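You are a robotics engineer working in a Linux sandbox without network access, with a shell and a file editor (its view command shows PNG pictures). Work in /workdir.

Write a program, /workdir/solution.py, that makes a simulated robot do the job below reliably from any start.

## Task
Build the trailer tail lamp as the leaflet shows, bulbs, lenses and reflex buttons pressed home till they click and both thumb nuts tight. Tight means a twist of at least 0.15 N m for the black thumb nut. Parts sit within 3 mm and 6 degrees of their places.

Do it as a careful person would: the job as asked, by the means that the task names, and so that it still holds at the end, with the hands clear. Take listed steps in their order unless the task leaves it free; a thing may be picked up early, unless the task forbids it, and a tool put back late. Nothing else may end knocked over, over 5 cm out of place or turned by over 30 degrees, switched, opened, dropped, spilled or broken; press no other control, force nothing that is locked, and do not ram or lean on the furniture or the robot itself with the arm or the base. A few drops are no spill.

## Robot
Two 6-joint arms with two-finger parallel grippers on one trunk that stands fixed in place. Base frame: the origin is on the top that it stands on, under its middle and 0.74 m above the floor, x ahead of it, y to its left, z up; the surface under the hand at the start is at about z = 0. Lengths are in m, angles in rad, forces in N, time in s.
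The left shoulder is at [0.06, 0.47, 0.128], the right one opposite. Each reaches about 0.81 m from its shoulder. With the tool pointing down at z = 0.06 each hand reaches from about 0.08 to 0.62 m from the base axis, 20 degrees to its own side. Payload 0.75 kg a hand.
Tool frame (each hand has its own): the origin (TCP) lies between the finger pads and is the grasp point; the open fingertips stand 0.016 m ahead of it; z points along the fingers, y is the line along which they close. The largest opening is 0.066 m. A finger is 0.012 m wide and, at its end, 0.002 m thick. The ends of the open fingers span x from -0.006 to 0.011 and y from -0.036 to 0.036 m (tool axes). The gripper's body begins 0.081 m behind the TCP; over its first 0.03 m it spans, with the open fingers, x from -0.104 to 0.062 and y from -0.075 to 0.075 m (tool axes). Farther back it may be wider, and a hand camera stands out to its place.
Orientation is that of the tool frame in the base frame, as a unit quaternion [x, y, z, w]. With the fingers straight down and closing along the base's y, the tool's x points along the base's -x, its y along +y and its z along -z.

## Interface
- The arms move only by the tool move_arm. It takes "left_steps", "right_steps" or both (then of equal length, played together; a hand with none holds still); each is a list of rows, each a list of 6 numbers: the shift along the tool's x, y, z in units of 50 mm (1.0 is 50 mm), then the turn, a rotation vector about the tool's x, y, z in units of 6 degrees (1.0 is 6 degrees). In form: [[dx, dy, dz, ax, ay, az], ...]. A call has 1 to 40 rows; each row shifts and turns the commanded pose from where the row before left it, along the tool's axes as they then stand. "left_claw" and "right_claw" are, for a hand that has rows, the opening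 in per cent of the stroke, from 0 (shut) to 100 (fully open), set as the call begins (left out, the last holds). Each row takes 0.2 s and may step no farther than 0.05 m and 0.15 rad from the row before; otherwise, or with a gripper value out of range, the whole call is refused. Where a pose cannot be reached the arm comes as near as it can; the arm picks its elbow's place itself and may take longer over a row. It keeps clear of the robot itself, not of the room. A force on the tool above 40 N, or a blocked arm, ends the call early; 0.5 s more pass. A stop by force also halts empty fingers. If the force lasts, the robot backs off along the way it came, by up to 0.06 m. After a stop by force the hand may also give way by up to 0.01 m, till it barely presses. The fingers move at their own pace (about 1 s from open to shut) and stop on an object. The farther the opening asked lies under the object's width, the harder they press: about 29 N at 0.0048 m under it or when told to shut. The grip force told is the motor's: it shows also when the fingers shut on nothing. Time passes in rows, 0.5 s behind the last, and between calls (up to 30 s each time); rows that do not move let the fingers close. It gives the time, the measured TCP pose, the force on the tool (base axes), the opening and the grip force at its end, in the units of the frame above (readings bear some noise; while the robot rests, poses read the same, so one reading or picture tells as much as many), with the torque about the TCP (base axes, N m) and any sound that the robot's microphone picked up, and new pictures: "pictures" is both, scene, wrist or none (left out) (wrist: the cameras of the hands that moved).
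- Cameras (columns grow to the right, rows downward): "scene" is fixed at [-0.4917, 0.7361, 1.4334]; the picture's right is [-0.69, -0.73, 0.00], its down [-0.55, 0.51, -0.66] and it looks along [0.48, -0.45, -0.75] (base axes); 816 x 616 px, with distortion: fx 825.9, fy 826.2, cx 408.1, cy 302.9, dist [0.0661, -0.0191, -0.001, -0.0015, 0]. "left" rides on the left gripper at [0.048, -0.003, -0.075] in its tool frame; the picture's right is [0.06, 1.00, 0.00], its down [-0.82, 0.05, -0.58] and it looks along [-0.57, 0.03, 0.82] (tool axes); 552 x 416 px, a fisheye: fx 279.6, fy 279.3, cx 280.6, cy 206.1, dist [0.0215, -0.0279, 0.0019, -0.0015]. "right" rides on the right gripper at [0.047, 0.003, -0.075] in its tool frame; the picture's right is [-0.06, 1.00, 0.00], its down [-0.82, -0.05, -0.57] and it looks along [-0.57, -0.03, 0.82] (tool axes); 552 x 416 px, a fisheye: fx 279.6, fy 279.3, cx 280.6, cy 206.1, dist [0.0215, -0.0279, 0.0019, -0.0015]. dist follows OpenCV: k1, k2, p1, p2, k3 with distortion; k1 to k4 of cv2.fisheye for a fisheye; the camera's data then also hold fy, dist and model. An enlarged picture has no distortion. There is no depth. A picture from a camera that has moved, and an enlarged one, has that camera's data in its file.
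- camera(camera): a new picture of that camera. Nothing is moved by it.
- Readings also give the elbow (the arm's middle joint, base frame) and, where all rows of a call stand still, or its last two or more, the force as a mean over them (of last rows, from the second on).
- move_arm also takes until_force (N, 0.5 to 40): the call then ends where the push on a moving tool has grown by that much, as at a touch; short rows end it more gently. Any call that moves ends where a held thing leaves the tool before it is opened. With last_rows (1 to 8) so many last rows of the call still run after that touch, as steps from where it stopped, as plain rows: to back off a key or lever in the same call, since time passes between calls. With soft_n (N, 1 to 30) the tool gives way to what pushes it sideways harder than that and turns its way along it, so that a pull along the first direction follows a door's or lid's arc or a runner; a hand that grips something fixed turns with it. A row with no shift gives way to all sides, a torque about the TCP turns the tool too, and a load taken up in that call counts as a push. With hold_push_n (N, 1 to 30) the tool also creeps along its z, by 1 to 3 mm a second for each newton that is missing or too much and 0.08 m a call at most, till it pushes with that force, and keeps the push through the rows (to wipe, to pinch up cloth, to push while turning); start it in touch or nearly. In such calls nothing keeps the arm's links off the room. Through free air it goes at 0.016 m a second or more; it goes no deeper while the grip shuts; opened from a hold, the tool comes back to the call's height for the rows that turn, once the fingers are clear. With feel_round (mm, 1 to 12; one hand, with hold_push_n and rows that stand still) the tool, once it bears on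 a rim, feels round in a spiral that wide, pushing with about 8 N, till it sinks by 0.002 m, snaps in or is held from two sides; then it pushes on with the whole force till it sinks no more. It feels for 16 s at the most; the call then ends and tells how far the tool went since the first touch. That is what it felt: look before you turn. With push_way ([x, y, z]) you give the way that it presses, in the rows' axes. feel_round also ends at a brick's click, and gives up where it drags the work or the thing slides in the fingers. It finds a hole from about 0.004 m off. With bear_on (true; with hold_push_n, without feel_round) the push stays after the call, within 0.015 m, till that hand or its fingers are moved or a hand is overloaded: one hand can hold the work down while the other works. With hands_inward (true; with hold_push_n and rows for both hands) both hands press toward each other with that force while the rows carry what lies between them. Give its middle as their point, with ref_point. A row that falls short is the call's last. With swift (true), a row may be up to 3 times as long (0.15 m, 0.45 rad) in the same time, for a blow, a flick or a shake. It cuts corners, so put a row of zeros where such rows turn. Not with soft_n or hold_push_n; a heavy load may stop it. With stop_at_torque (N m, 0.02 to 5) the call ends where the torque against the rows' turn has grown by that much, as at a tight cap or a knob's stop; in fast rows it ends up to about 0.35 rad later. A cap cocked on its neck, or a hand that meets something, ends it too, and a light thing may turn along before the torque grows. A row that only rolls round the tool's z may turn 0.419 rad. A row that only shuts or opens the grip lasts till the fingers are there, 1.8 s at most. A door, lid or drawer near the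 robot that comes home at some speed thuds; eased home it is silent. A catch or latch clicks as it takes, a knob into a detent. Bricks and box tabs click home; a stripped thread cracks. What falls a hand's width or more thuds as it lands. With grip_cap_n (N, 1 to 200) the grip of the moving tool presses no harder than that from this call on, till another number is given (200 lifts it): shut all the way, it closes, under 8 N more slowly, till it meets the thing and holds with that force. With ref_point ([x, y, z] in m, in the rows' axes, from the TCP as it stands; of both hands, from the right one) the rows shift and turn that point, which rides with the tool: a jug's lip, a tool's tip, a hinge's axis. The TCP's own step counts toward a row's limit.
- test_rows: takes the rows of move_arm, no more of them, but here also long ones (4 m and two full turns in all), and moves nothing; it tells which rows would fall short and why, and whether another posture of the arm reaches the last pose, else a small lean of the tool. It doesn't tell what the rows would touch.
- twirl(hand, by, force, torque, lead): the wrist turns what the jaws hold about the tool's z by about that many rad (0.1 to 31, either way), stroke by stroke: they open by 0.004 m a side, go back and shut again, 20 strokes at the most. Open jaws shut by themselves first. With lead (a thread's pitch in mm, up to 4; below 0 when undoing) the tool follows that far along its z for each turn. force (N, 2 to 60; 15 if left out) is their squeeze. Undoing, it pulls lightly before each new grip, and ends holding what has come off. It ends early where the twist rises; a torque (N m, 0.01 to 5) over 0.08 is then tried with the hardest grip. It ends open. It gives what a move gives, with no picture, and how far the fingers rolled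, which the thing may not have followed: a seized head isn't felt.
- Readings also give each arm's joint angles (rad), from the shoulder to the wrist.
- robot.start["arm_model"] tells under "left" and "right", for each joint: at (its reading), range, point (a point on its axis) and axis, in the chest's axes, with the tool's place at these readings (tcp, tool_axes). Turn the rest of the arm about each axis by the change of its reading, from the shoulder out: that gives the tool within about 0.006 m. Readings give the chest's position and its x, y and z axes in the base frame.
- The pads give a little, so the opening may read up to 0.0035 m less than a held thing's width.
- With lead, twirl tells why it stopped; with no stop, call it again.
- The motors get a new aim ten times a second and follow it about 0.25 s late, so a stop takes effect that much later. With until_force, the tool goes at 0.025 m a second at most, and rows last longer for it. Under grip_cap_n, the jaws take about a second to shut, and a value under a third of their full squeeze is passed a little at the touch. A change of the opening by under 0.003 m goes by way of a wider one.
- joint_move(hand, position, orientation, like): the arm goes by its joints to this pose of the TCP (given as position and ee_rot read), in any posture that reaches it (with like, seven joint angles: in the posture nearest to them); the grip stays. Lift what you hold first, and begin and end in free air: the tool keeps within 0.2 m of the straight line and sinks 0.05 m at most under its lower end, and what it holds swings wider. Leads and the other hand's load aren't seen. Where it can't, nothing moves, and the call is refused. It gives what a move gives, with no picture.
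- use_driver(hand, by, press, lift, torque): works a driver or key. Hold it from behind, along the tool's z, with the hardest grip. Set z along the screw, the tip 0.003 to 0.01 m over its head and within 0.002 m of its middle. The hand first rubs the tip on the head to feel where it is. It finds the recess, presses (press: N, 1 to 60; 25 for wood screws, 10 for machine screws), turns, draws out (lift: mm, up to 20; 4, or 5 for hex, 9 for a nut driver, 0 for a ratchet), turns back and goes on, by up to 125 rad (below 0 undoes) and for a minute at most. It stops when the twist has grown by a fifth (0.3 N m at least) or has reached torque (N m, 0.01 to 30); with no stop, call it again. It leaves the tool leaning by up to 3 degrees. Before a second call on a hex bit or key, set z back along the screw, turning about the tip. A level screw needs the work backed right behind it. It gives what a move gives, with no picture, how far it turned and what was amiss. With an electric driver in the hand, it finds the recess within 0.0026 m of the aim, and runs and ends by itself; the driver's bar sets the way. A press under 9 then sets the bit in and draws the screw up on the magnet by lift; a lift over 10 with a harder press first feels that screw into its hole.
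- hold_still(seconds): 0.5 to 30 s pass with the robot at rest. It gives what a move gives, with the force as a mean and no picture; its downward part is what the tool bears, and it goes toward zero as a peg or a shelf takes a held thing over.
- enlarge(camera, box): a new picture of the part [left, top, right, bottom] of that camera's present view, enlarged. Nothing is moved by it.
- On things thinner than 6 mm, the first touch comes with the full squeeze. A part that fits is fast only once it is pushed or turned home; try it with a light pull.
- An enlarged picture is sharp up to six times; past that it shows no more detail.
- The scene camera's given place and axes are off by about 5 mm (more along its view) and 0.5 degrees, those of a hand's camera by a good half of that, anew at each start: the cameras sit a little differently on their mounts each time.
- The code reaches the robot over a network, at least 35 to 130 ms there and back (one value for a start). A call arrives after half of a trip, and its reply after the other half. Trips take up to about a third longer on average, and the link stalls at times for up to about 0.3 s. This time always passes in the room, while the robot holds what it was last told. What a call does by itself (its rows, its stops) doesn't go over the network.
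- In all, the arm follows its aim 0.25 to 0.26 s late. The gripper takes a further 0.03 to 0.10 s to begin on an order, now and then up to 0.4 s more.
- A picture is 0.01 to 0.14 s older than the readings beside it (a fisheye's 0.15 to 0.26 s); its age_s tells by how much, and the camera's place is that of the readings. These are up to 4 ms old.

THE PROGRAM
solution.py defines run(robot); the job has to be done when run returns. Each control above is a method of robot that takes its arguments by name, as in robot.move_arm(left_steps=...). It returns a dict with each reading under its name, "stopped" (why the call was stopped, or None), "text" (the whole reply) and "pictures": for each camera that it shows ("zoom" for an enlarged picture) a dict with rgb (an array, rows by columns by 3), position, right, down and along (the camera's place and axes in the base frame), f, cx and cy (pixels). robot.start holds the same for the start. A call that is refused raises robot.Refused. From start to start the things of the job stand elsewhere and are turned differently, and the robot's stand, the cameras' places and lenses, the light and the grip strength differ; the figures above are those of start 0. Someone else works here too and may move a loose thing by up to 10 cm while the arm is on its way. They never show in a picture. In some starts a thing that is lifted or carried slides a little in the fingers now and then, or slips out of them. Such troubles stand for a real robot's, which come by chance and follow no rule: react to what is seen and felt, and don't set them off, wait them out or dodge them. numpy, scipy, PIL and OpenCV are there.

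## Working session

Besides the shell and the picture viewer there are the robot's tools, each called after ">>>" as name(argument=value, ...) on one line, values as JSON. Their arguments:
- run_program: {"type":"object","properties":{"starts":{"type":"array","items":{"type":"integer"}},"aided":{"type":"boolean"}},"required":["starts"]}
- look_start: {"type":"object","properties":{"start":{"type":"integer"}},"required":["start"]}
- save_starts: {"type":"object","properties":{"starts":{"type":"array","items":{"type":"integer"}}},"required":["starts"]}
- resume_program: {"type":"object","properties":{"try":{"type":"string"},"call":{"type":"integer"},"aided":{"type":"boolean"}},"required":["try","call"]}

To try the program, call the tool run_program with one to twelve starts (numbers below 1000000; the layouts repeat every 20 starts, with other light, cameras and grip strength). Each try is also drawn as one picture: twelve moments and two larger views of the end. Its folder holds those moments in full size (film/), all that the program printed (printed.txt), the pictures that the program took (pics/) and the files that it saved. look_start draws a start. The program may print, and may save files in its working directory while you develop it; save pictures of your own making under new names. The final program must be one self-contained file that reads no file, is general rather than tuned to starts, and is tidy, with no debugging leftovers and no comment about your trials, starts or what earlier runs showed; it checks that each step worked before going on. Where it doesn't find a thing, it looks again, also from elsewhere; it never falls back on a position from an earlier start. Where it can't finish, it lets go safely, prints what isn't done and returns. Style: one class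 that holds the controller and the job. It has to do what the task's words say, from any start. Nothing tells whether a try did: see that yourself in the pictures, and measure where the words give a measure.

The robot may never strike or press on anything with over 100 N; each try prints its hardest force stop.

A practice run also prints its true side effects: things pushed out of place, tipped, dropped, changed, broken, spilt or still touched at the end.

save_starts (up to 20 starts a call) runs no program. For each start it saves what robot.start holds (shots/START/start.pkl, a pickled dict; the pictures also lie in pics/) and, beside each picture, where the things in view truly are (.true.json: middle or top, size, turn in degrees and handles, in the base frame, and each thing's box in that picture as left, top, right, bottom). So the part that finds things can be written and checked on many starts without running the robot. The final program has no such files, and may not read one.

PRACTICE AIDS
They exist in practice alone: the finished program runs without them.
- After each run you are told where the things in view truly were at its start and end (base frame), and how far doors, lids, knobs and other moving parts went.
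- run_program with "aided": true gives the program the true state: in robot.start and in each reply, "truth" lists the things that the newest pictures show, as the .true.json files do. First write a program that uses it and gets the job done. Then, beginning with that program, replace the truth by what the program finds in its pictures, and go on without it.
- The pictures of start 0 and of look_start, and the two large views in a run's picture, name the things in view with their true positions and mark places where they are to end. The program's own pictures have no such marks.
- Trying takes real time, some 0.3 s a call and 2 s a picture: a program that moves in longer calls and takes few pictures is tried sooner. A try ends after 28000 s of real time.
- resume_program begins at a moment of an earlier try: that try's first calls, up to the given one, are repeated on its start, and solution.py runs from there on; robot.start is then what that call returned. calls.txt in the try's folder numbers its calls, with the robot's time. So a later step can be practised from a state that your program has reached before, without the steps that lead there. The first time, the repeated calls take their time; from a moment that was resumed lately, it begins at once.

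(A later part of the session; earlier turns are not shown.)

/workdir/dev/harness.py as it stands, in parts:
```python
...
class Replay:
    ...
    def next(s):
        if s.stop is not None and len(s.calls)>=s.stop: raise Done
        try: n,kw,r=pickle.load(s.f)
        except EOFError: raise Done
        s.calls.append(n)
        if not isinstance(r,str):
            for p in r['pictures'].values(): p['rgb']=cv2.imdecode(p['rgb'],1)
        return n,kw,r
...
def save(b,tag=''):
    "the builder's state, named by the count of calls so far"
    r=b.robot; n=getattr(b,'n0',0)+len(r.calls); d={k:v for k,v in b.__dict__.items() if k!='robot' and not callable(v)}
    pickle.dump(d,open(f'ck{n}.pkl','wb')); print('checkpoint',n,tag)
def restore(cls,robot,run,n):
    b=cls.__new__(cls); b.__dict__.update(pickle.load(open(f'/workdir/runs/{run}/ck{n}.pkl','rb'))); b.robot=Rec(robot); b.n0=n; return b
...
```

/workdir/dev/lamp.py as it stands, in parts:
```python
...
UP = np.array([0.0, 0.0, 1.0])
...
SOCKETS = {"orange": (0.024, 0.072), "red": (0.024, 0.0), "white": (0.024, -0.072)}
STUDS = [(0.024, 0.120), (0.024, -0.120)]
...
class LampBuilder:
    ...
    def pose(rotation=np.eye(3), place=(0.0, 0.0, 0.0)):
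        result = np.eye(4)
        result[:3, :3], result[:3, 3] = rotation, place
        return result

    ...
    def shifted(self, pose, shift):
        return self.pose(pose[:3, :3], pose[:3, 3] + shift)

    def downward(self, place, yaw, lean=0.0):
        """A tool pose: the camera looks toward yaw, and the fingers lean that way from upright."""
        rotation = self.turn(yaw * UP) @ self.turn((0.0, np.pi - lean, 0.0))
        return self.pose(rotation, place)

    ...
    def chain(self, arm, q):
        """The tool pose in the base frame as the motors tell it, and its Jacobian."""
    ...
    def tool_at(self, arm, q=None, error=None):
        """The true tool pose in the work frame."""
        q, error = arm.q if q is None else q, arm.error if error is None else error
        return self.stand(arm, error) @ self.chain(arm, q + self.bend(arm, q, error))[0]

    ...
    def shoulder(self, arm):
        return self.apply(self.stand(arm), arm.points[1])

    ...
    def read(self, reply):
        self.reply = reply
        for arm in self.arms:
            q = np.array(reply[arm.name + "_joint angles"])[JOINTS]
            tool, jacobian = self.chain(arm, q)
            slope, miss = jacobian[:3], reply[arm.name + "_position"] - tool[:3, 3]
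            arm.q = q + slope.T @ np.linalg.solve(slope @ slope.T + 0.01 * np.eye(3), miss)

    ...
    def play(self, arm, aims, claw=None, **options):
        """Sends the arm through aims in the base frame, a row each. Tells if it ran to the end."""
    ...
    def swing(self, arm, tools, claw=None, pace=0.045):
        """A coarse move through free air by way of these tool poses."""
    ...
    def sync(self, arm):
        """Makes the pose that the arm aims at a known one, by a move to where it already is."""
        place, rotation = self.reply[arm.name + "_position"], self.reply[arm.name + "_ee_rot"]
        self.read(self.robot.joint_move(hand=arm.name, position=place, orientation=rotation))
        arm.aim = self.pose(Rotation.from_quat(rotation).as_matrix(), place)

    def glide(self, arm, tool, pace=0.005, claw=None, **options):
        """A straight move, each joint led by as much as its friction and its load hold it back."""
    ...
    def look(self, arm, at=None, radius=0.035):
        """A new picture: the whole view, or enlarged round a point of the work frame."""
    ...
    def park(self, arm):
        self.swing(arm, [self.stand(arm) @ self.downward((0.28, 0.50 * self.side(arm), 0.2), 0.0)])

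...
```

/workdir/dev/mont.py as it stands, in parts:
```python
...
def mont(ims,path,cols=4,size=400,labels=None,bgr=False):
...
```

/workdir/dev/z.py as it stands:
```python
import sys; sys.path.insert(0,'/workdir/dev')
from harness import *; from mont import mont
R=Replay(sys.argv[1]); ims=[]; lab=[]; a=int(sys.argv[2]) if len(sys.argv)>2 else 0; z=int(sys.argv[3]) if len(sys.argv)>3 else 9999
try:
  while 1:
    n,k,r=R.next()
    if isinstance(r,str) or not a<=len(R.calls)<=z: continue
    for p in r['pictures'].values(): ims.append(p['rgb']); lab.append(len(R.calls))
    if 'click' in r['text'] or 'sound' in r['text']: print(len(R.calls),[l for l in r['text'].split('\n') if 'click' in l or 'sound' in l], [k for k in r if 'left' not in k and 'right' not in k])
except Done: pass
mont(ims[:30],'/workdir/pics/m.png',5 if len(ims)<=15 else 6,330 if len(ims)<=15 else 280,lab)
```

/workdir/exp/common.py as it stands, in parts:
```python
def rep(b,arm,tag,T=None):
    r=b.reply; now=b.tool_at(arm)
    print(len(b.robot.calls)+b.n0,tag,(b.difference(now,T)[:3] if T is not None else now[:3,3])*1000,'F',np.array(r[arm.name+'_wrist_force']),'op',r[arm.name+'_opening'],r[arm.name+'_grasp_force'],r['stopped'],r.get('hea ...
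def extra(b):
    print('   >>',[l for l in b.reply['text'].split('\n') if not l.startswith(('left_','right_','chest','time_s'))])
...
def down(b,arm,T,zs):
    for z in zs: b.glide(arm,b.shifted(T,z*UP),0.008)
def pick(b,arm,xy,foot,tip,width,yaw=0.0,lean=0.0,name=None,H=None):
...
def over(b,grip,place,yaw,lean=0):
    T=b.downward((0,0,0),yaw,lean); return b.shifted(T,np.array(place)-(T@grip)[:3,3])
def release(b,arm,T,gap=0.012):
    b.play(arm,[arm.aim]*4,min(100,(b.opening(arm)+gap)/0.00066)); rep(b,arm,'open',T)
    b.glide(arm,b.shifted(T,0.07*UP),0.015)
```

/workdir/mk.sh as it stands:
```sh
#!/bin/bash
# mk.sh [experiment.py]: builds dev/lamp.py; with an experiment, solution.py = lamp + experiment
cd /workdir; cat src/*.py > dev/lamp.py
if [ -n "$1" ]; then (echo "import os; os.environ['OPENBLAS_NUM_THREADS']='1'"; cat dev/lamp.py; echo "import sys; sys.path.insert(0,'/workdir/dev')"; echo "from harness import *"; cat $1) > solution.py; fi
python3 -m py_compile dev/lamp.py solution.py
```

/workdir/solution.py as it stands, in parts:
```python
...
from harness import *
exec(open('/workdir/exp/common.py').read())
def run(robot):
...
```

>>> resume_program(try="015_start5", call=55, aided=true)

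```text
start 5: the program ran to its end; ended at 191 s after 91 calls; force stops 0; side effects: none; picture: runs/017_start5/film.png
truly, at the start (base frame, m): silver reflector bowl middle [0.346, 0.296, 0.019], turned -8.0 degrees; silver reflector bowl middle [0.151, 0.272, 0.019], turned -150.0 degrees; silver reflector bowl middle [0.43, 0.196, 0.019], turned -5.0 degrees; lamp bezel middle [0.175, 0.015, 0.023], turned -90.0 degrees; orange bulb middle [0.277, 0.253, 0.028], turned -72.0 degrees; amber lens middle [0.19, -0.215, 0.031], turned -177.0 degrees; red bulb middle [0.145, 0.212, 0.028], turned -95.0 degrees; red lens middle [0.264, -0.23, 0.031], turned 76.0 degrees; white bulb middle [0.365, 0.41, 0.028], turned -23.0 degrees; frosted white lens middle [0.234, -0.319, 0.031], turned -175.0 degrees; black thumb nut middle [0.098, -0.078, 0.009], turned 38.0 degrees; red reflex button middle [0.255, 0.371, 0.019], turned -26.0 degrees; black thumb nut middle [0.427, -0.102, 0.017], turned -179.0 degrees; red reflex button middle [0.423, 0.424, 0.01], turned -79.0 degrees; tail lamp housing middle [0.3, 0.015, 0.032], turned -90.0 degrees; tail lamp job board middle [0.275, 0.015, 0.011], turned -90.0 degrees
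truly, at the end (base frame, m): silver reflector bowl middle [0.324, 0.016, 0.043], turned -8.0 degrees; silver reflector bowl middle [0.324, 0.087, 0.043], turned -154.0 degrees; silver reflector bowl middle [0.43, 0.196, 0.019], turned -5.0 degrees; lamp bezel middle [0.175, 0.015, 0.023], turned -90.0 degrees; orange bulb middle [0.318, 0.093, 0.058], turned -96.0 degrees; amber lens middle [0.19, -0.215, 0.031], turned -177.0 degrees; red bulb middle [0.324, 0.015, 0.052], turned -95.0 degrees; red lens middle [0.264, -0.23, 0.031], turned 76.0 degrees; white bulb middle [0.365, 0.41, 0.028], turned -23.0 degrees; frosted white lens middle [0.234, -0.319, 0.031], turned -175.0 degrees; black thumb nut middle [0.098, -0.078, 0.009], turned 37.0 degrees; red reflex button middle [0.255, 0.371, 0.019], turned -26.0 degrees; black thumb nut middle [0.427, -0.102, 0.017], turned -179.0 degrees
.9 ] F [ 1.8 -3.3  3.1] op 0.0472 0.1 None None
82 at [ 0.22 -1.49  1.72] F [ 0.  -2.3  4.5] op 0.052 0.0 None None
83 shut [ 0.25 -0.98  1.01] F [-1.6 -0.4 11.1] op 0.0352 19.9 None None
84 up [-149.04  257.22  125.61] F [ 1.7  0.8 -5.1] op 0.0352 19.7 None None
88 hover [ 0.24 -0.43 20.74] F [ 2.1 -0.9  3.1] op 0.0352 20.0 None None
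91 in [-0.16 -0.36  0.87] F [ 1.9 -2.9 13.2] op 0.0352 20.1 None None
92 open [ 0.05 -0.39  0.85] F [ 1.5 -1.9  1.4] op 0.0472 0.1 None None
101 at [ 0.03 -0.92  1.97] F [ 1.3 -1.   4.5] op 0.0352 0.0 None None
102 shut [ 0.   -0.71  1.55] F [1.3 0.5 6. ] op 0.0176 20.1 None None
103 up [-154.94  197.78  136.85] F [ 0.3  0.1 -5.5] op 0.0176 20.0 None None
108 hover [-0.07 -0.83 15.15] F [ 1.3 -2.6  2.4] op 0.0176 20.0 None None
110 feel [-0.32 -0.48 -0.39] F [-1.5  3.3 -1.3] op 0.0176 20.0 stopped in row 3 (left hand): it sank and bears again, or is held from two sides; the commanded pose is now the measured one snap
   >> ["left joints allow a turn about the tool's z of: [4.014, -1.92]", 'the left tool went since the first touch: [-0.0003, 0.0003, -0.0008]', 'heard: snap', 'stopped in row 3 (left hand): it sank and bears again, or is held from two sides; the commanded pose is now the measured one']
112 push [-0.32 -0.57 -0.48] F [ 2.6 -4.4  8.7] op 0.0176 19.8 None None
113 push [-0.29 -0.61 -0.52] F [ 1.5 -2.7 12. ] op 0.0176 19.6 None None
114 push [-0.39 -0.47 -0.55] F [ 2.  -2.1 14.1] op 0.0176 19.2 None None
115 push [-0.4  -0.54 -0.67] F [ 0.4 -0.2 16.1] op 0.0176 19.9 None None
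116 open [ 0.47 -2.75 -3.36] F [ 0.5 -1.1  6. ] op 0.0296 0.1 None None
127 at [ 2.13 -3.78  7.16] F [ 1.9 -0.4  3.7] op 0.0348 0.1 None None
128 shut [ 1.94 -3.46  6.63] F [-0.2  0.7  7. ] op 0.0176 19.9 None None
129 up [-23.34 236.45 141.53] F [-0.8  0.1 -5.8] op 0.0176 19.6 None None
134 hover [ 1.22 -2.31 26.55] F [ 2.1 -1.7  3. ] op 0.0176 20.0 None None
136 feel [ 1.55 -3.65  6.21] F [-3.2  7.6 10.6] op 0.0176 20.2 None None
   >> ["left joints allow a turn about the tool's z of: [4.014, -2.094]", 'the left tool went since the first touch: [-0.0007, 0.0, -0.0062]']
138 push [ 1.56 -4.16  6.15] F [-4.3  7.9 12. ] op 0.0176 20.1 None None
139 push [ 2.86 -4.59  5.43] F [ 1.4  0.1 19.5] op 0.0176 20.2 None None
140 push [ 3.1  -5.37  2.31] F [ 1.3 -1.2 20. ] op 0.018 20.2 None None
141 push [ 2.83 -5.46 -3.88] F [ 2.5 -2.  18. ] op 0.0184 19.9 None None
142 open [ 2.95 -5.77 -4.43] F [ 1.  -2.3  1.2] op 0.0308 0.0 None None
checkpoint 146
```

```bash
cd /workdir && ls runs | tail -3 && cat runs/017_start5/printed.txt | head -20 && python3 dev/z.py runs/017_start5 
```

```text
015_start5
016_start2
017_start5
63 at [ 0.68 -0.54  1.59] F [ 2.2 -1.5  4. ] op 0.052 0.1 None None
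64 shut [ 0.21 -0.29  0.46] F [ 2.3 -1.  12.6] op 0.0352 19.6 None None
65 up [ 45.69 280.72 124.65] F [-0.5  0.2 -5.6] op 0.0352 20.0 None None
69 hover [-0.05 -0.48 19.13] F [ 1.  -3.   3.3] op 0.0352 19.9 None None
72 in [-0.01 -0.96  0.71] F [ 1.5 -4.9 11.7] op 0.0352 19.7 None None
73 open [ 0.51 -1.56 -0.9 ] F [ 1.8 -3.3  3.1] op 0.0472 0.1 None None
82 at [ 0.22 -1.49  1.72] F [ 0.  -2.3  4.5] op 0.052 0.0 None None
83 shut [ 0.25 -0.98  1.01] F [-1.6 -0.4 11.1] op 0.0352 19.9 None None
84 up [-149.04  257.22  125.61] F [ 1.7  0.8 -5.1] op 0.0352 19.7 None None
88 hover [ 0.24 -0.43 20.74] F [ 2.1 -0.9  3.1] op 0.0352 20.0 None None
91 in [-0.16 -0.36  0.87] F [ 1.9 -2.9 13.2] op 0.0352 20.1 None None
92 open [ 0.05 -0.39  0.85] F [ 1.5 -1.9  1.4] op 0.0472 0.1 None None
101 at [ 0.03 -0.92  1.97] F [ 1.3 -1.   4.5] op 0.0352 0.0 None None
102 shut [ 0.   -0.71  1.55] F [1.3 0.5 6. ] op 0.0176 20.1 None None
103 up [-154.94  197.78  136.85] F [ 0.3  0.1 -5.5] op 0.0176 20.0 None None
108 hover [-0.07 -0.83 15.15] F [ 1.3 -2.6  2.4] op 0.0176 20.0 None None
110 feel [-0.32 -0.48 -0.39] F [-1.5  3.3 -1.3] op 0.0176 20.0 stopped in row 3 (left hand): it sank and bears again, or is held from two sides; the commanded pose is now the measured one snap
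   >> ["left joints allow a turn about the tool's z of: [4.014, -1.92]", 'the left tool went since the first touch: [-0.0003, 0.0003, -0.0008]', 'heard: snap', 'stopped in row 3 (left hand): it sank and bears again, or is held from two sides; the commanded pose is now the measured one']
112 push [-0.32 -0.57 -0.48] F [ 2.6 -4.4  8.7] op 0.0176 19.8 None None
113 push [-0.29 -0.61 -0.52] F [ 1.5 -2.7 12. ] op 0.0176 19.6 None None
```

View /workdir/pics/m.png

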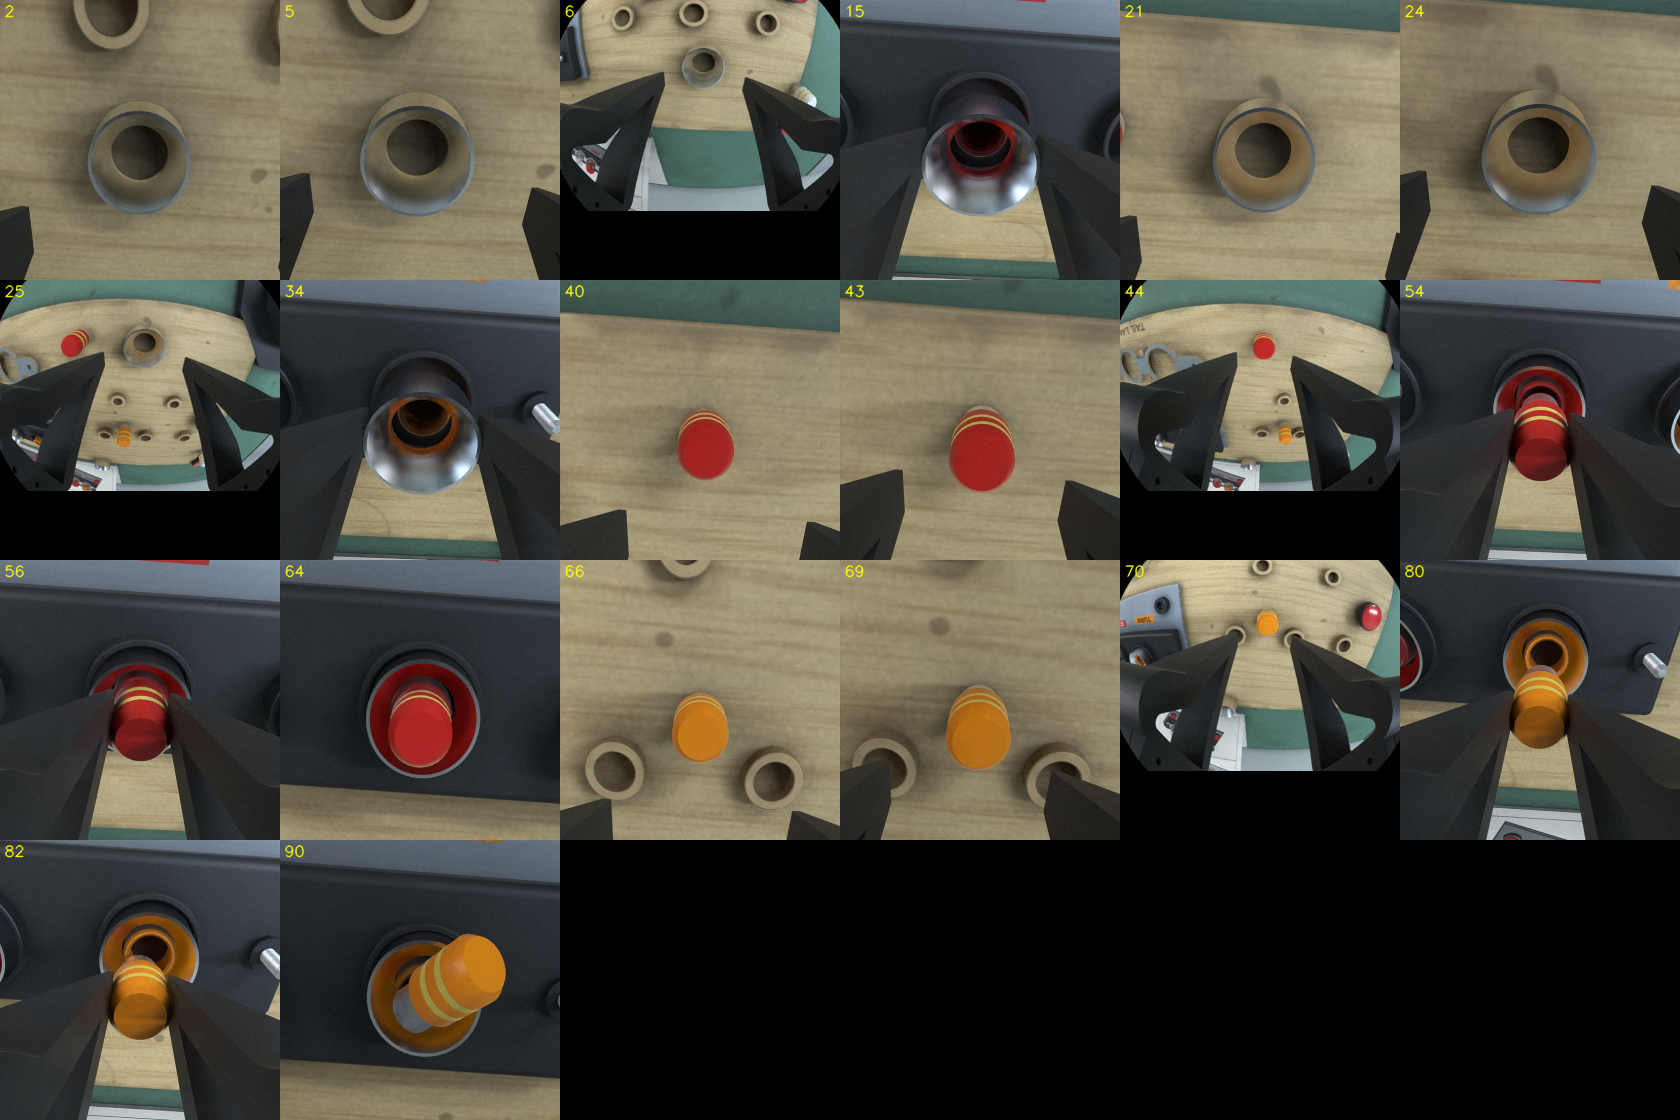

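```bash
cd /workdir && cat >> exp/common.py <<'EOF'
def away(b,arm,xy):
    d=np.array(xy)-b.shoulder(arm)[:2]; return np.arctan2(d[1],d[0])
def inhand(b,arm,r=0.04): return b.look(arm,b.tool_at(arm)[:3,3]-0.018*UP,r)
def feel(b,arm,push,rnd,T):
    way=[float(v) for v in (-UP)@b.tool_at(arm)[:3,:3]]
    b.play(arm,[arm.aim]*3,hold_push_n=push,feel_round=rnd,push_way=way); rep(b,arm,'feel',T); extra(b)
EOF
cat > exp/e7.py <<'EOF'
exec(open('/workdir/exp/common.py').read())
def run(robot):
    b=restore(LampBuilder,robot,'015_start5',55); L,R=b.arms; H=np.array([0.3,0.015])
    for colour,xy,lean in (('red',(0.046,0.281),0),('orange',(-0.149,0.257),0),('white',(0.130,0.181),0.2)):
        g=pick(b,L,np.array(xy),0.009,0.0105,0.036,-1.2*(lean>0),lean,name='bowl',H=H)
        T=over(b,g,(*SOCKETS[colour],0.033),-0.9*(lean>0),lean); b.swing(L,[b.shifted(T,0.06*UP)]); down(b,L,T,(0.04,0.028,0.02)); rep(b,L,'hover',T)
        inhand(b,L); down(b,L,T,(0.0,-0.003)); rep(b,L,'in',T); release(b,L,T)
    for colour,xy,lean,off in (('red',(-0.155,0.197),0,0),('orange',(-0.023,0.238),0,0.002),('white',(0.065,0.395),0.2,0)):
        g=pick(b,L,np.array(xy),0.009,0.021,0.019,0,lean,name=colour+' bulb',H=H); g[1,3]=0
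        T=over(b,g,(SOCKETS[colour][0]+off,SOCKETS[colour][1],0.035),-0.9*(lean>0),lean); b.swing(L,[b.shifted(T,0.06*UP)]); down(b,L,T,(0.04,0.028,0.02,0.015)); rep(b,L,'hover',T)
        inhand(b,L); feel(b,L,8,3,T); inhand(b,L)
        release(b,L,T); b.sync(L); b.play(L,[L.aim]*3,100); b.look(L,np.r_[SOCKETS[colour],0.05],0.04)
    b.park(L); save(b)
    for colour,name,xy,lean in (('red','red',(-0.036,-0.245),0),('white','white',(-0.066,-0.334),0),('orange','amber',(-0.110,-0.230),0.3)):
        g=pick(b,R,np.array(xy),0.009,0.018,0.048,0,lean,name=name+' lens',H=H); g[1,3]=0
        T=over(b,g,(*SOCKETS[colour],0.033),0.5*(lean>0),lean); b.swing(R,[b.shifted(T,0.07*UP)]); down(b,R,T,(0.055,0.045)); inhand(b,R,0.05)
        down(b,R,T,(0.025,0.015,0.009)); rep(b,R,'hover',T)
        inhand(b,R,0.05); feel(b,R,15,3,T); inhand(b,R,0.05)
        release(b,R,T); b.sync(R); b.play(R,[R.aim]*3,100); b.look(R,np.r_[SOCKETS[colour],0.05],0.05)
    b.park(R); save(b)
EOF
./mk.sh exp/e7.py
```

```text
(no output)
```

>>> resume_program(try="015_start5", call=55, aided=true)

```text
start 5: the program ran to its end; ended at 316 s after 202 calls; force stops 0; side effects: none; picture: runs/018_start5/film.png
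truly, at the start (base frame, m): silver reflector bowl middle [0.346, 0.296, 0.019], turned -8.0 degrees; silver reflector bowl middle [0.151, 0.272, 0.019], turned -150.0 degrees; silver reflector bowl middle [0.43, 0.196, 0.019], turned -5.0 degrees; lamp bezel middle [0.175, 0.015, 0.023], turned -90.0 degrees; orange bulb middle [0.277, 0.253, 0.028], turned -72.0 degrees; amber lens middle [0.19, -0.215, 0.031], turned -177.0 degrees; red bulb middle [0.145, 0.212, 0.028], turned -95.0 degrees; red lens middle [0.264, -0.23, 0.031], turned 76.0 degrees; white bulb middle [0.365, 0.41, 0.028], turned -23.0 degrees; frosted white lens middle [0.234, -0.319, 0.031], turned -175.0 degrees; black thumb nut middle [0.098, -0.078, 0.009], turned 38.0 degrees; red reflex button middle [0.255, 0.371, 0.019], turned -26.0 degrees; black thumb nut middle [0.427, -0.102, 0.017], turned -179.0 degrees; red reflex button middle [0.423, 0.424, 0.01], turned -79.0 degrees; tail lamp housing middle [0.3, 0.015, 0.032], turned -90.0 degrees; tail lamp job board middle [0.275, 0.015, 0.011], turned -90.0 degrees
truly, at the end (base frame, m): silver reflector bowl middle [0.463, -0.098, 0.02], turned -29.0 degrees; lamp bezel middle [0.175, 0.014, 0.023], turned -90.0 degrees; orange bulb middle [0.426, 0.068, 0.028], turned 26.0 degrees; amber lens middle [0.428, -0.164, 0.031], turned 166.0 degrees; red lens middle [0.375, -0.124, 0.055], turned 57.0 degrees; white bulb middle [0.353, -0.193, 0.052], turned -92.0 degrees; frosted white lens middle [0.353, -0.193, 0.055], turned 167.0 degrees; black thumb nut middle [0.098, -0.078, 0.009], turned 37.0 degrees; red reflex button middle [0.255, 0.37, 0.019], turned -26.0 degrees; black thumb nut middle [0.434, -0.107, 0.017], turned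 -164.0 degrees; red reflex button middle [0.423, 0.424, 0.01], turned -79.0 degrees; tail lamp housing middle [0.352, -0.117, 0.032], turned -108.0 degrees
] op 0.066 0.0 None None
191 shut [-0.4  -0.82  0.05] F [-1.8 -4.   5.7] op 0.0468 19.6 None None
192 up [ -35.12 -246.43  131.26] F [ 1.5  0.3 -4.2] op 0.0468 19.5 None None
199 hover [-0.15 -0.99  8.56] F [ -6.  -11.2  -0.5] op 0.0468 20.4 None None
201 feel [ 0.13  0.33 -0.11] F [2.6 6.7 5.5] op 0.0468 20.0 stopped in row 3 (right hand): it sank and bears again, or is held from two sides; the commanded pose is now the measured one snap
   >> ["right joints allow a turn about the tool's z of: [1.92, -4.014]", 'the right tool went since the first touch: [-0.0009, -0.0004, -0.0017]', 'heard: snap', 'stopped in row 3 (right hand): it sank and bears again, or is held from two sides; the commanded pose is now the measured one']
203 open [ 0.22  0.04 -1.22] F [3.4 6.7 1.8] op 0.0588 0.2 None None
215 at [0.26 0.13 1.87] F [ 1.  -0.6  4.4] op 0.0656 0.0 None None
216 shut [-0.1   0.47  1.32] F [-0.1 -0.3 10.7] op 0.0468 20.2 None None
217 up [ -65.9  -333.78  131.93] F [ 1.8  1.  -5.9] op 0.0468 19.8 None None
224 hover [0.24 0.12 9.5 ] F [1.2 1.1 2.9] op 0.0468 19.7 None None
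226 feel [-0.09  0.58  0.65] F [0.2 2.5 3.2] op 0.0468 20.0 stopped in row 3 (right hand): it sank and bears again, or is held from two sides; the commanded pose is now the measured one snap
   >> ["right joints allow a turn about the tool's z of: [1.92, -4.014]", 'the right tool went since the first touch: [-0.0004, -0.0004, -0.0008]', 'heard: snap', 'stopped in row 3 (right hand): it sank and bears again, or is held from two sides; the commanded pose is now the measured one']
228 open [-0.68  0.14  0.87] F [-3.5 -5.7 -1.1] op 0.0588 0.1 None None
240 at [-1.15  0.85  1.29] F [-0.3  0.5  3.8] op 0.0656 0.1 None None
241 shut [0.29 0.42 0.74] F [ 0.  -1.3  6.2] op 0.0472 20.0 None None
242 up [-110.89 -229.59  132.42] F [ 1.9  0.6 -5.6] op 0.0472 20.0 None None
249 hover [ 0.59 -0.2   9.62] F [2.  1.1 3. ] op 0.0472 20.0 None None
251 feel [ 0.02 -0.    1.14] F [-3.2 -7.3 -1.7] op 0.0472 19.6 stopped in row 3 (right hand): it sank and bears again, or is held from two sides; the commanded pose is now the measured one snap
   >> ["right joints allow a turn about the tool's z of: [2.269, -3.665]", 'the right tool went since the first touch: [0.0, -0.0005, -0.0009]', 'heard: snap', 'stopped in row 3 (right hand): it sank and bears again, or is held from two sides; the commanded pose is now the measured one']
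253 open [0.02 0.   1.33] F [-1.1 -3.   0. ] op 0.0592 0.1 None None
checkpoint 257
```

```bash
cd /workdir && grep -v ">>" runs/018_start5/printed.txt | cut -c1-130 | sed -n 13,45p; tail -8 runs/018_start5/calls.txt | cut -c1-200; python3 - <<'EOF'
import sys; sys.path.insert(0,'dev')
from harness import *
R=Replay('runs/018_start5')
try:
  while 1:
    n,k,r=R.next()
    if len(R.calls)>=194: print(len(R.calls)+55,n,r.get('right_position'),r.get('right_opening'),r.get('right_wrist_force'),r.get('stopped'))
except Done: pass
EOF
```

```text
101 at [0.5  0.81 1.39] F [ 2.7 -1.8  3.3] op 0.052 0.0 None None
102 shut [-0.56  0.52  0.26] F [-0.5  1.5  6.3] op 0.0352 20.0 None None
103 up [129.39 181.74 127.3 ] F [-0.6  0.2 -5.3] op 0.0352 20.0 None None
107 hover [ 0.81 -0.74 19.32] F [ 2.  -3.1  3.5] op 0.0352 19.8 None None
110 in [ 0.03 -0.26  0.81] F [-4.   7.6  6.5] op 0.0352 20.3 None None
111 open [ 0.16 -0.26 -3.87] F [ 0.1 -0.2  2.9] op 0.0472 0.2 None None
120 at [ 0.71 -0.86  1.56] F [ 0.3 -1.1  3.9] op 0.0352 0.0 None None
121 shut [ 0.94 -0.92  0.81] F [-1.1 -0.7  9. ] op 0.0176 20.4 None None
122 up [-155.34  197.81  135.55] F [ 0.8  0.3 -4.7] op 0.0176 20.0 None None
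127 hover [ 0.03  0.38 16.12] F [ 2.9 -3.1  3.5] op 0.0176 19.8 None None
129 feel [ 0.   -0.72 -0.45] F [-0.6  3.8 -1.6] op 0.0176 19.8 stopped in row 3 (left hand): it sank and bears again, or is held f
131 open [ 0.   -0.72 -0.35] F [-1.8  2.2 -0.8] op 0.0296 0.0 None None
143 at [ 0.83 -0.48  1.03] F [ 1.2 -0.1  3.9] op 0.0348 0.0 None None
144 shut [ 0.45 -0.28  0.51] F [ 1.7 -0.2  5.9] op 0.0176 20.0 None None
145 up [-23.67 238.91 135.39] F [ 0.3  0.1 -5.6] op 0.0176 20.5 None None
150 hover [-0.08  0.45 14.64] F [ 0.7 -3.1  2.2] op 0.0176 20.4 None None
152 feel [ 9.93 -0.32  8.09] F [ 0.3 -2.4 13.2] op 0.0176 20.1 None None
154 open [ 9.91 -0.29  8.27] F [ 1.2 -0.5  1.4] op 0.0296 0.0 None None
166 at [1.27 0.09 1.33] F [ 1.9 -0.1  5.1] op 0.0348 0.0 None None
167 shut [1.18 0.09 0.92] F [ 0.9 -1.1  5.6] op 0.0176 20.8 None None
168 up [ 62.51 394.87 135.79] F [-1.  -0.5 -6.1] op 0.0176 19.7 None None
173 hover [-0.24  0.79 15.11] F [ 2.8 -6.   2.7] op 0.0176 20.1 None None
175 feel [ 0.19 -0.02 -0.87] F [-2.6  6.3 -2.6] op 0.0176 19.6 stopped in row 3 (left hand): it sank and bears again, or is held f
177 open [ 0.27  0.   -0.77] F [-1.7  6.6 -2.1] op 0.0296 0.0 None None
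checkpoint 182 
190 at [-0.2  -0.9   1.05] F [1.1 0.6 3.4] op 0.066 0.0 None None
191 shut [-0.4  -0.82  0.05] F [-1.8 -4.   5.7] op 0.0468 19.6 None None
192 up [ -35.12 -246.43  131.26] F [ 1.5  0.3 -4.2] op 0.0468 19.5 None None
199 hover [-0.15 -0.99  8.56] F [ -6.  -11.2  -0.5] op 0.0468 20.4 None None
201 feel [ 0.13  0.33 -0.11] F [2.6 6.7 5.5] op 0.0468 20.0 stopped in row 3 (right hand): it sank and bears again, or is held fro
203 open [ 0.22  0.04 -1.22] F [3.4 6.7 1.8] op 0.0588 0.2 None None
215 at [0.26 0.13 1.87] F [ 1.  -0.6  4.4] op 0.0656 0.0 None None
216 shut [-0.1   0.47  1.32] F [-0.1 -0.3 10.7] op 0.0468 20.2 None None
250 303.9 s enlarge
251 306.0 s move_arm
252 306.1 s enlarge
253 307.7 s move_arm
254 308.5 s joint_move
255 310.7 s move_arm
256 310.8 s enlarge
257 315.6 s move_arm
249 move_arm [0.3221, 0.089, 0.0753] 0.0472 [2.0, 1.1, 3.0] None
250 enlarge None None None None
251 move_arm [0.3215, 0.089, 0.0668] 0.0472 [-3.2, -7.3, -1.7] stopped in row 3 (right hand): it sank and bears again, or is held from two sides; the commanded pose is now the measured one
252 enlarge None None None None
253 move_arm [0.3215, 0.089, 0.067] 0.0592 [-1.1, -3.0, 0.0] None
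254 joint_move [0.3211, 0.0875, 0.0624] 0.0588 [-1.2, -3.8, 1.2] None
255 move_arm [0.3193, 0.0893, 0.063] 0.0656 [4.3, 10.5, 3.9] None
256 enlarge None None None None
257 move_arm [0.2868, -0.4956, 0.1918] 0.066 [6.3, -0.8, 1.5] None
```

View /workdir/runs/018_start5/film.png

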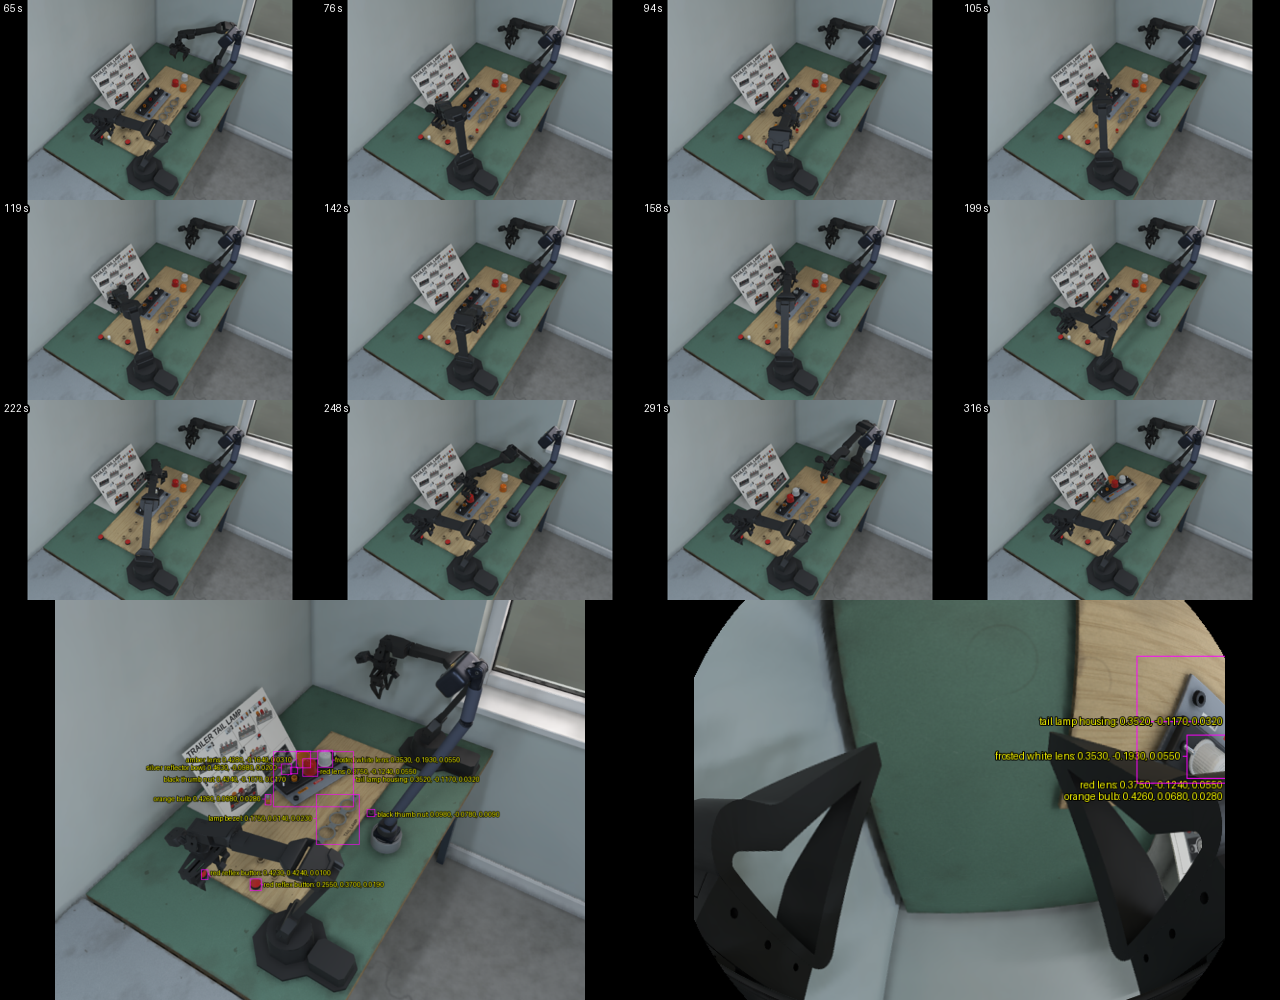

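```bash
cd /workdir && cat > exp/e8.py <<'EOF'
exec(open('/workdir/exp/common.py').read())
def run(robot):
    b=restore(LampBuilder,robot,'018_start5',257); b.n0=253; L,R=b.arms; H=np.array([0.3,0.015])
    b.read(robot.start); R.aim=b.chain(R,R.q)[0]
    T=b.tool_at(R); b.glide(R,b.shifted(T,0.02*UP)); b.glide(R,b.shifted(T,0.045*UP)); rep(b,R,'up'); b.glide(R,b.shifted(T,(-0.02,-0.03,0.08)),0.02); rep(b,R,'up'); b.sync(R)
    yaw,lean=np.pi/2,0.15
    T=b.downward((-0.125,0,0.0195+0.016),yaw,lean); b.swing(R,[b.shifted(T,0.10*UP)],100); b.look(R); down(b,R,T,(0.05,)); b.look(R); b.look(R,np.array([-0.125,0,0.025]),0.05)
    down(b,R,T,(0.025,0.012,0)); rep(b,R,'at',T); b.play(R,[R.aim]*5,0); rep(b,R,'shut',T); G=b.tool_at(R); b.look(R)
    g=np.linalg.inv(G)@b.pose(place=(-0.125,0,0.021)); g[1,3]=0
    b.glide(R,b.shifted(T,0.08*UP),0.015); b.look(R)
    T=over(b,g,(0.024,0,0.0372),yaw,lean); b.glide(R,b.shifted(T,0.06*UP),0.02); down(b,R,T,(0.05,0.043)); rep(b,R,'hover',T); b.look(R); inhand(b,R,0.06)
    for z in (0.03,0.02,0.01,0.0,-0.004): down(b,R,T,(z,)); rep(b,R,'in',T)
    b.look(R); b.play(R,[R.aim]*4,100); down(b,R,T,(0.03,0.06)); rep(b,R,'out',T); b.look(R)
    g=pick(b,R,np.array([0.127,-0.117]),0.009,0.009,0.026,np.pi/2,0,name='nut',H=H); g[1,3]=0
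    T=over(b,g,(*STUDS[1],0.055),np.pi/2); b.swing(R,[b.shifted(T,0.06*UP)]); down(b,R,T,(0.03,0.015,0.006)); rep(b,R,'hover',T); inhand(b,R); b.look(R); save(b)
    for z in (0.0,-0.004,-0.008): down(b,R,T,(z,)); rep(b,R,'in',T)
    inhand(b,R); save(b)
    b.read(b.robot.twirl(hand='right',by=3.0,force=15,torque=0.2,lead=1.0)); rep(b,R,'twirl',T); extra(b); print(R.q); inhand(b,R)
EOF
./mk.sh exp/e8.py
```

```text
(no output)
```

>>> resume_program(try="018_start5", call=253, aided=true)

```text
start 5: the program ran to its end; ended at 370 s after 53 calls; force stops 0; side effects: tl nut1 is still touched; picture: runs/019_start5/film.png
truly, at the start (base frame, m): silver reflector bowl middle [0.346, 0.296, 0.019], turned -8.0 degrees; silver reflector bowl middle [0.151, 0.272, 0.019], turned -150.0 degrees; silver reflector bowl middle [0.43, 0.196, 0.019], turned -5.0 degrees; lamp bezel middle [0.175, 0.015, 0.023], turned -90.0 degrees; orange bulb middle [0.277, 0.253, 0.028], turned -72.0 degrees; amber lens middle [0.19, -0.215, 0.031], turned -177.0 degrees; red bulb middle [0.145, 0.212, 0.028], turned -95.0 degrees; red lens middle [0.264, -0.23, 0.031], turned 76.0 degrees; white bulb middle [0.365, 0.41, 0.028], turned -23.0 degrees; frosted white lens middle [0.234, -0.319, 0.031], turned -175.0 degrees; black thumb nut middle [0.098, -0.078, 0.009], turned 38.0 degrees; red reflex button middle [0.255, 0.371, 0.019], turned -26.0 degrees; black thumb nut middle [0.427, -0.102, 0.017], turned -179.0 degrees; red reflex button middle [0.423, 0.424, 0.01], turned -79.0 degrees; tail lamp housing middle [0.3, 0.015, 0.032], turned -90.0 degrees; tail lamp job board middle [0.275, 0.015, 0.011], turned -90.0 degrees
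truly, at the end (base frame, m): silver reflector bowl middle [0.324, 0.014, 0.043], turned -8.0 degrees; silver reflector bowl middle [0.324, 0.087, 0.043], turned -152.0 degrees; lamp bezel middle [0.324, 0.014, 0.039], turned -90.0 degrees; orange bulb middle [0.388, 0.083, 0.028], turned -118.0 degrees; amber lens middle [0.324, 0.087, 0.055], turned -148.0 degrees; red bulb middle [0.324, 0.015, 0.052], turned -96.0 degrees; red lens middle [0.324, 0.015, 0.055], turned 76.0 degrees; white bulb middle [0.324, -0.057, 0.052], turned -75.0 degrees; frosted white lens middle [0.324, -0.057, 0.055], turned -171.0 degrees; black thumb nut middle [0.098, -0.078, 0.009], turned 38.0 degrees; red reflex button middle [0.255, 0.371, 0.019], turned -26.0 degrees; black thumb nut middle [0.324, -0.106, 0.055], turned 57.0 degrees; red reflex button middle [0.423, 0.424, 0.01], turned -79.0 degrees; tail lamp housing middle [0.3, 0.015, 0.032], turned -90.0 degrees; tail lamp job board middle [0.275, 0.015, 0.011], turned -90.0 degrees; tail lamp leaflet middle [0.565, 0.015, 0.133], turned -90.0 degrees
255 up [ 25.08  72.92 130.29] F [ -6.9 -15.5  -2.7] op 0.0592 0.0 None None
256 up [  3.66  42.93 164.16] F [ 5.9 15.   2.5] op 0.0592 0.1 None None
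265 at [ 0.38 -0.57 -0.19] F [0.6 0.5 2.6] op 0.066 0.1 None None
266 shut [ 0.49  0.01 -0.42] F [-1.  -1.7  4.2] op 0.0588 20.4 None None
272 hover [-0.86 -0.78 41.5 ] F [ 0.6 -1.6  2.3] op 0.0588 19.6 None None
275 in [ 0.54 -0.64 28.47] F [-0.7  1.3  2.8] op 0.0588 19.2 None None
276 in [ 0.05 -0.39 18.53] F [2.5 1.6 2.6] op 0.0588 20.1 None None
277 in [0.25 0.08 9.02] F [1.7 1.5 2.4] op 0.0588 19.7 None None
278 in [0.43 0.02 0.31] F [1.1 1.  7.1] op 0.0588 19.5 None None
279 in [ 0.5   0.41 -0.58] F [ 2.4  2.2 12.7] op 0.0588 19.8 None None
283 out [-0.64 -0.08 61.  ] F [ 0.7  1.1 -4.5] op 0.066 0.1 None None
292 at [-0.49 -0.98 -0.69] F [1.3 1.1 2.6] op 0.042 0.1 None None
293 shut [-0.11 -1.6  -0.92] F [-0.1  0.2  7.9] op 0.024 19.9 None None
294 up [ 127.85 -116.35  123.36] F [ 1.3  1.4 -3.3] op 0.024 19.8 None None
298 hover [ 0.49 -0.28  6.17] F [1.  0.6 3.4] op 0.024 20.0 None None
checkpoint 300 
301 in [ 0.16 -0.08  0.33] F [1.3 0.  3.4] op 0.024 20.5 None None
302 in [ 0.04 -0.52 -3.98] F [ 1.6 -0.7  3.5] op 0.024 19.9 None None
303 in [ 0.32 -0.99 -8.25] F [-6.7 -8.3  1. ] op 0.024 19.6 None None
checkpoint 304 
305 twirl [ 1.24 -1.04 -7.05] F [-1.6 -2.8 -0.7] op 0.024 14.0 it has come off its thread and is still held None
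   >> ['fingers rolled: 2.129', 'strokes: 3', 'stopped: it has come off its thread and is still held']
[0.93 0.39 1.57 0.03 1.18 1.97]
```

```bash
cd /workdir && cat > exp/e8.py <<'EOF'
exec(open('/workdir/exp/common.py').read())
def run(robot):
    b=restore(LampBuilder,robot,'019_start5',304); L,R=b.arms; H=np.array([0.3,0.015])
    T=b.shifted(b.tool_at(R),(0,0.0005,0.00825)); print(R.q)
    for z in (-0.010,-0.012,-0.014,-0.016,-0.018): down(b,R,T,(z,)); rep(b,R,'in',T)
    inhand(b,R)
    for k in range(5):
        b.read(b.robot.twirl(hand='right',by=3.0,force=15,torque=0.2,lead=1.0)); rep(b,R,'twirl',T); extra(b); print(R.q,b.reply['right_torque']); inhand(b,R)
EOF
./mk.sh exp/e8.py
```

```text
(no output)
```

>>> resume_program(try="019_start5", call=304)

```text
start 5: the program ran to its end; ended at 522 s after 16 calls; force stops 0; side effects: tl body is still touched; tl bezel is still touched; tl nut1 is still touched; picture: runs/020_start5/film.png
truly, at the start (base frame, m): silver reflector bowl middle [0.346, 0.296, 0.019], turned -8.0 degrees; silver reflector bowl middle [0.151, 0.272, 0.019], turned -150.0 degrees; silver reflector bowl middle [0.43, 0.196, 0.019], turned -5.0 degrees; lamp bezel middle [0.175, 0.015, 0.023], turned -90.0 degrees; orange bulb middle [0.277, 0.253, 0.028], turned -72.0 degrees; amber lens middle [0.19, -0.215, 0.031], turned -177.0 degrees; red bulb middle [0.145, 0.212, 0.028], turned -95.0 degrees; red lens middle [0.264, -0.23, 0.031], turned 76.0 degrees; white bulb middle [0.365, 0.41, 0.028], turned -23.0 degrees; frosted white lens middle [0.234, -0.319, 0.031], turned -175.0 degrees; black thumb nut middle [0.098, -0.078, 0.009], turned 38.0 degrees; red reflex button middle [0.255,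 0.371, 0.019], turned -26.0 degrees; black thumb nut middle [0.427, -0.102, 0.017], turned -179.0 degrees; red reflex button middle [0.423, 0.424, 0.01], turned -79.0 degrees; tail lamp housing middle [0.3, 0.015, 0.032], turned -90.0 degrees; tail lamp job board middle [0.275, 0.015, 0.011], turned -90.0 degrees
truly, at the end (base frame, m): lamp bezel middle [0.323, 0.018, 0.04], turned -94.0 degrees; orange bulb middle [0.389, 0.084, 0.028], turned -118.0 degrees; amber lens middle [0.326, 0.089, 0.055], turned -152.0 degrees; red lens middle [0.322, 0.017, 0.055], turned 72.0 degrees; frosted white lens middle [0.318, -0.054, 0.056], turned -173.0 degrees; black thumb nut middle [0.098, -0.078, 0.009], turned 37.0 degrees; red reflex button middle [0.255, 0.372, 0.019], turned -26.0 degrees; black thumb nut middle [0.314, -0.103, 0.055], turned -5.0 degrees; red reflex button middle [0.423, 0.424, 0.01], turned -79.0 degrees; tail lamp housing middle [0.298, 0.019, 0.032], turned -94.0 degrees; tail lamp job board middle [0.276, 0.016, 0.011], turned -90.0 degrees; tail lamp leaflet middle [0.565, 0.015, 0.133], turned -90.0 degrees
[ 0.94  0.38  1.58  0.03  1.16 -0.62]
305 in [ 0.26 -0.03 -8.54] F [ 0.4  0.7 12.5] op 0.024 20.0 None None
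306 in [-0.01  0.3  -9.33] F [ 1.   0.3 13. ] op 0.024 20.1 None None
307 in [ -0.02   0.12 -10.16] F [-0.4  0.6 14.3] op 0.024 20.3 None None
308 in [  0.08   0.25 -10.67] F [ 0.   1.1 14.1] op 0.024 20.5 None None
309 in [  0.07   0.68 -11.62] F [-1.   0.6 14.4] op 0.024 20.2 None None
311 twirl [-3.77  4.92 -8.98] F [-1.4 -1.2 -1.4] op 0.024 13.9 it has come off its thread and is still held pop
   >> ['heard: pop', 'fingers rolled: 1.763', 'strokes: 3', 'stopped: it has come off its thread and is still held']
[0.95 0.38 1.59 0.04 1.14 1.79] [0.01, 0.01, 0.05]
313 twirl [ -6.34   5.2  -29.29] F [-2.3 -2.4  1. ] op 0.0264 13.1 it has come off its thread and is still held None
   >> ['fingers rolled: 0.873', 'strokes: 3', 'stopped: it has come off its thread and is still held']
[0.94 0.42 1.59 0.06 1.12 2.29] [0.18, -0.25, -0.03]
315 twirl [ -7.83   4.46 -25.43] F [-1.1 -1.6 -0.3] op 0.066 0.0 the twist at the wrist rose to the torque asked for None
   >> ['fingers rolled: 0.803', 'strokes: 2', 'stopped: the twist at the wrist rose to the torque asked for']
[0.95 0.41 1.59 0.05 1.13 2.63] [0.12, -0.09, -0.01]
317 twirl [  1.54   3.32 -30.43] F [ 6.2 -1.1  2.4] op 0.044 14.4 the grip shut on nothing None
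   >> ['fingers rolled: 0.0', 'strokes: 0', 'stopped: the grip shut on nothing']
[0.93 0.44 1.57 0.05 1.13 2.57] [-0.19, 0.03, -0.03]
319 twirl [  1.55   3.34 -30.46] F [7.6 1.7 4.2] op 0.044 19.6 the jaws are shut, and hold nothing None
   >> ['fingers rolled: 0.0', 'strokes: 0', 'stopped: the jaws are shut, and hold nothing']
[0.93 0.44 1.57 0.05 1.13 2.57] [-0.15, -0.02, 0.05]
```

```bash
cd /workdir && python3 - <<'EOF'
import sys; sys.path.insert(0,'dev')
from harness import *; from mont import mont
ims=[];lab=[]
for run,a in (('runs/019_start5',0),('runs/020_start5',0)):
  R=Replay(run)
  try:
    while 1:
      n,k,r=R.next()
      for p in r['pictures'].values(): ims.append(p['rgb']); lab.append(run[5:8]+' %d'%len(R.calls))
  except Done: pass
sel=[1,2,3,4,5,6,7,8,10,12,13,14,15,16,17,18]
mont([ims[i] for i in sel],'pics/m.png',4,400,[lab[i] for i in sel])
EOF
```

```text
(no output)
```

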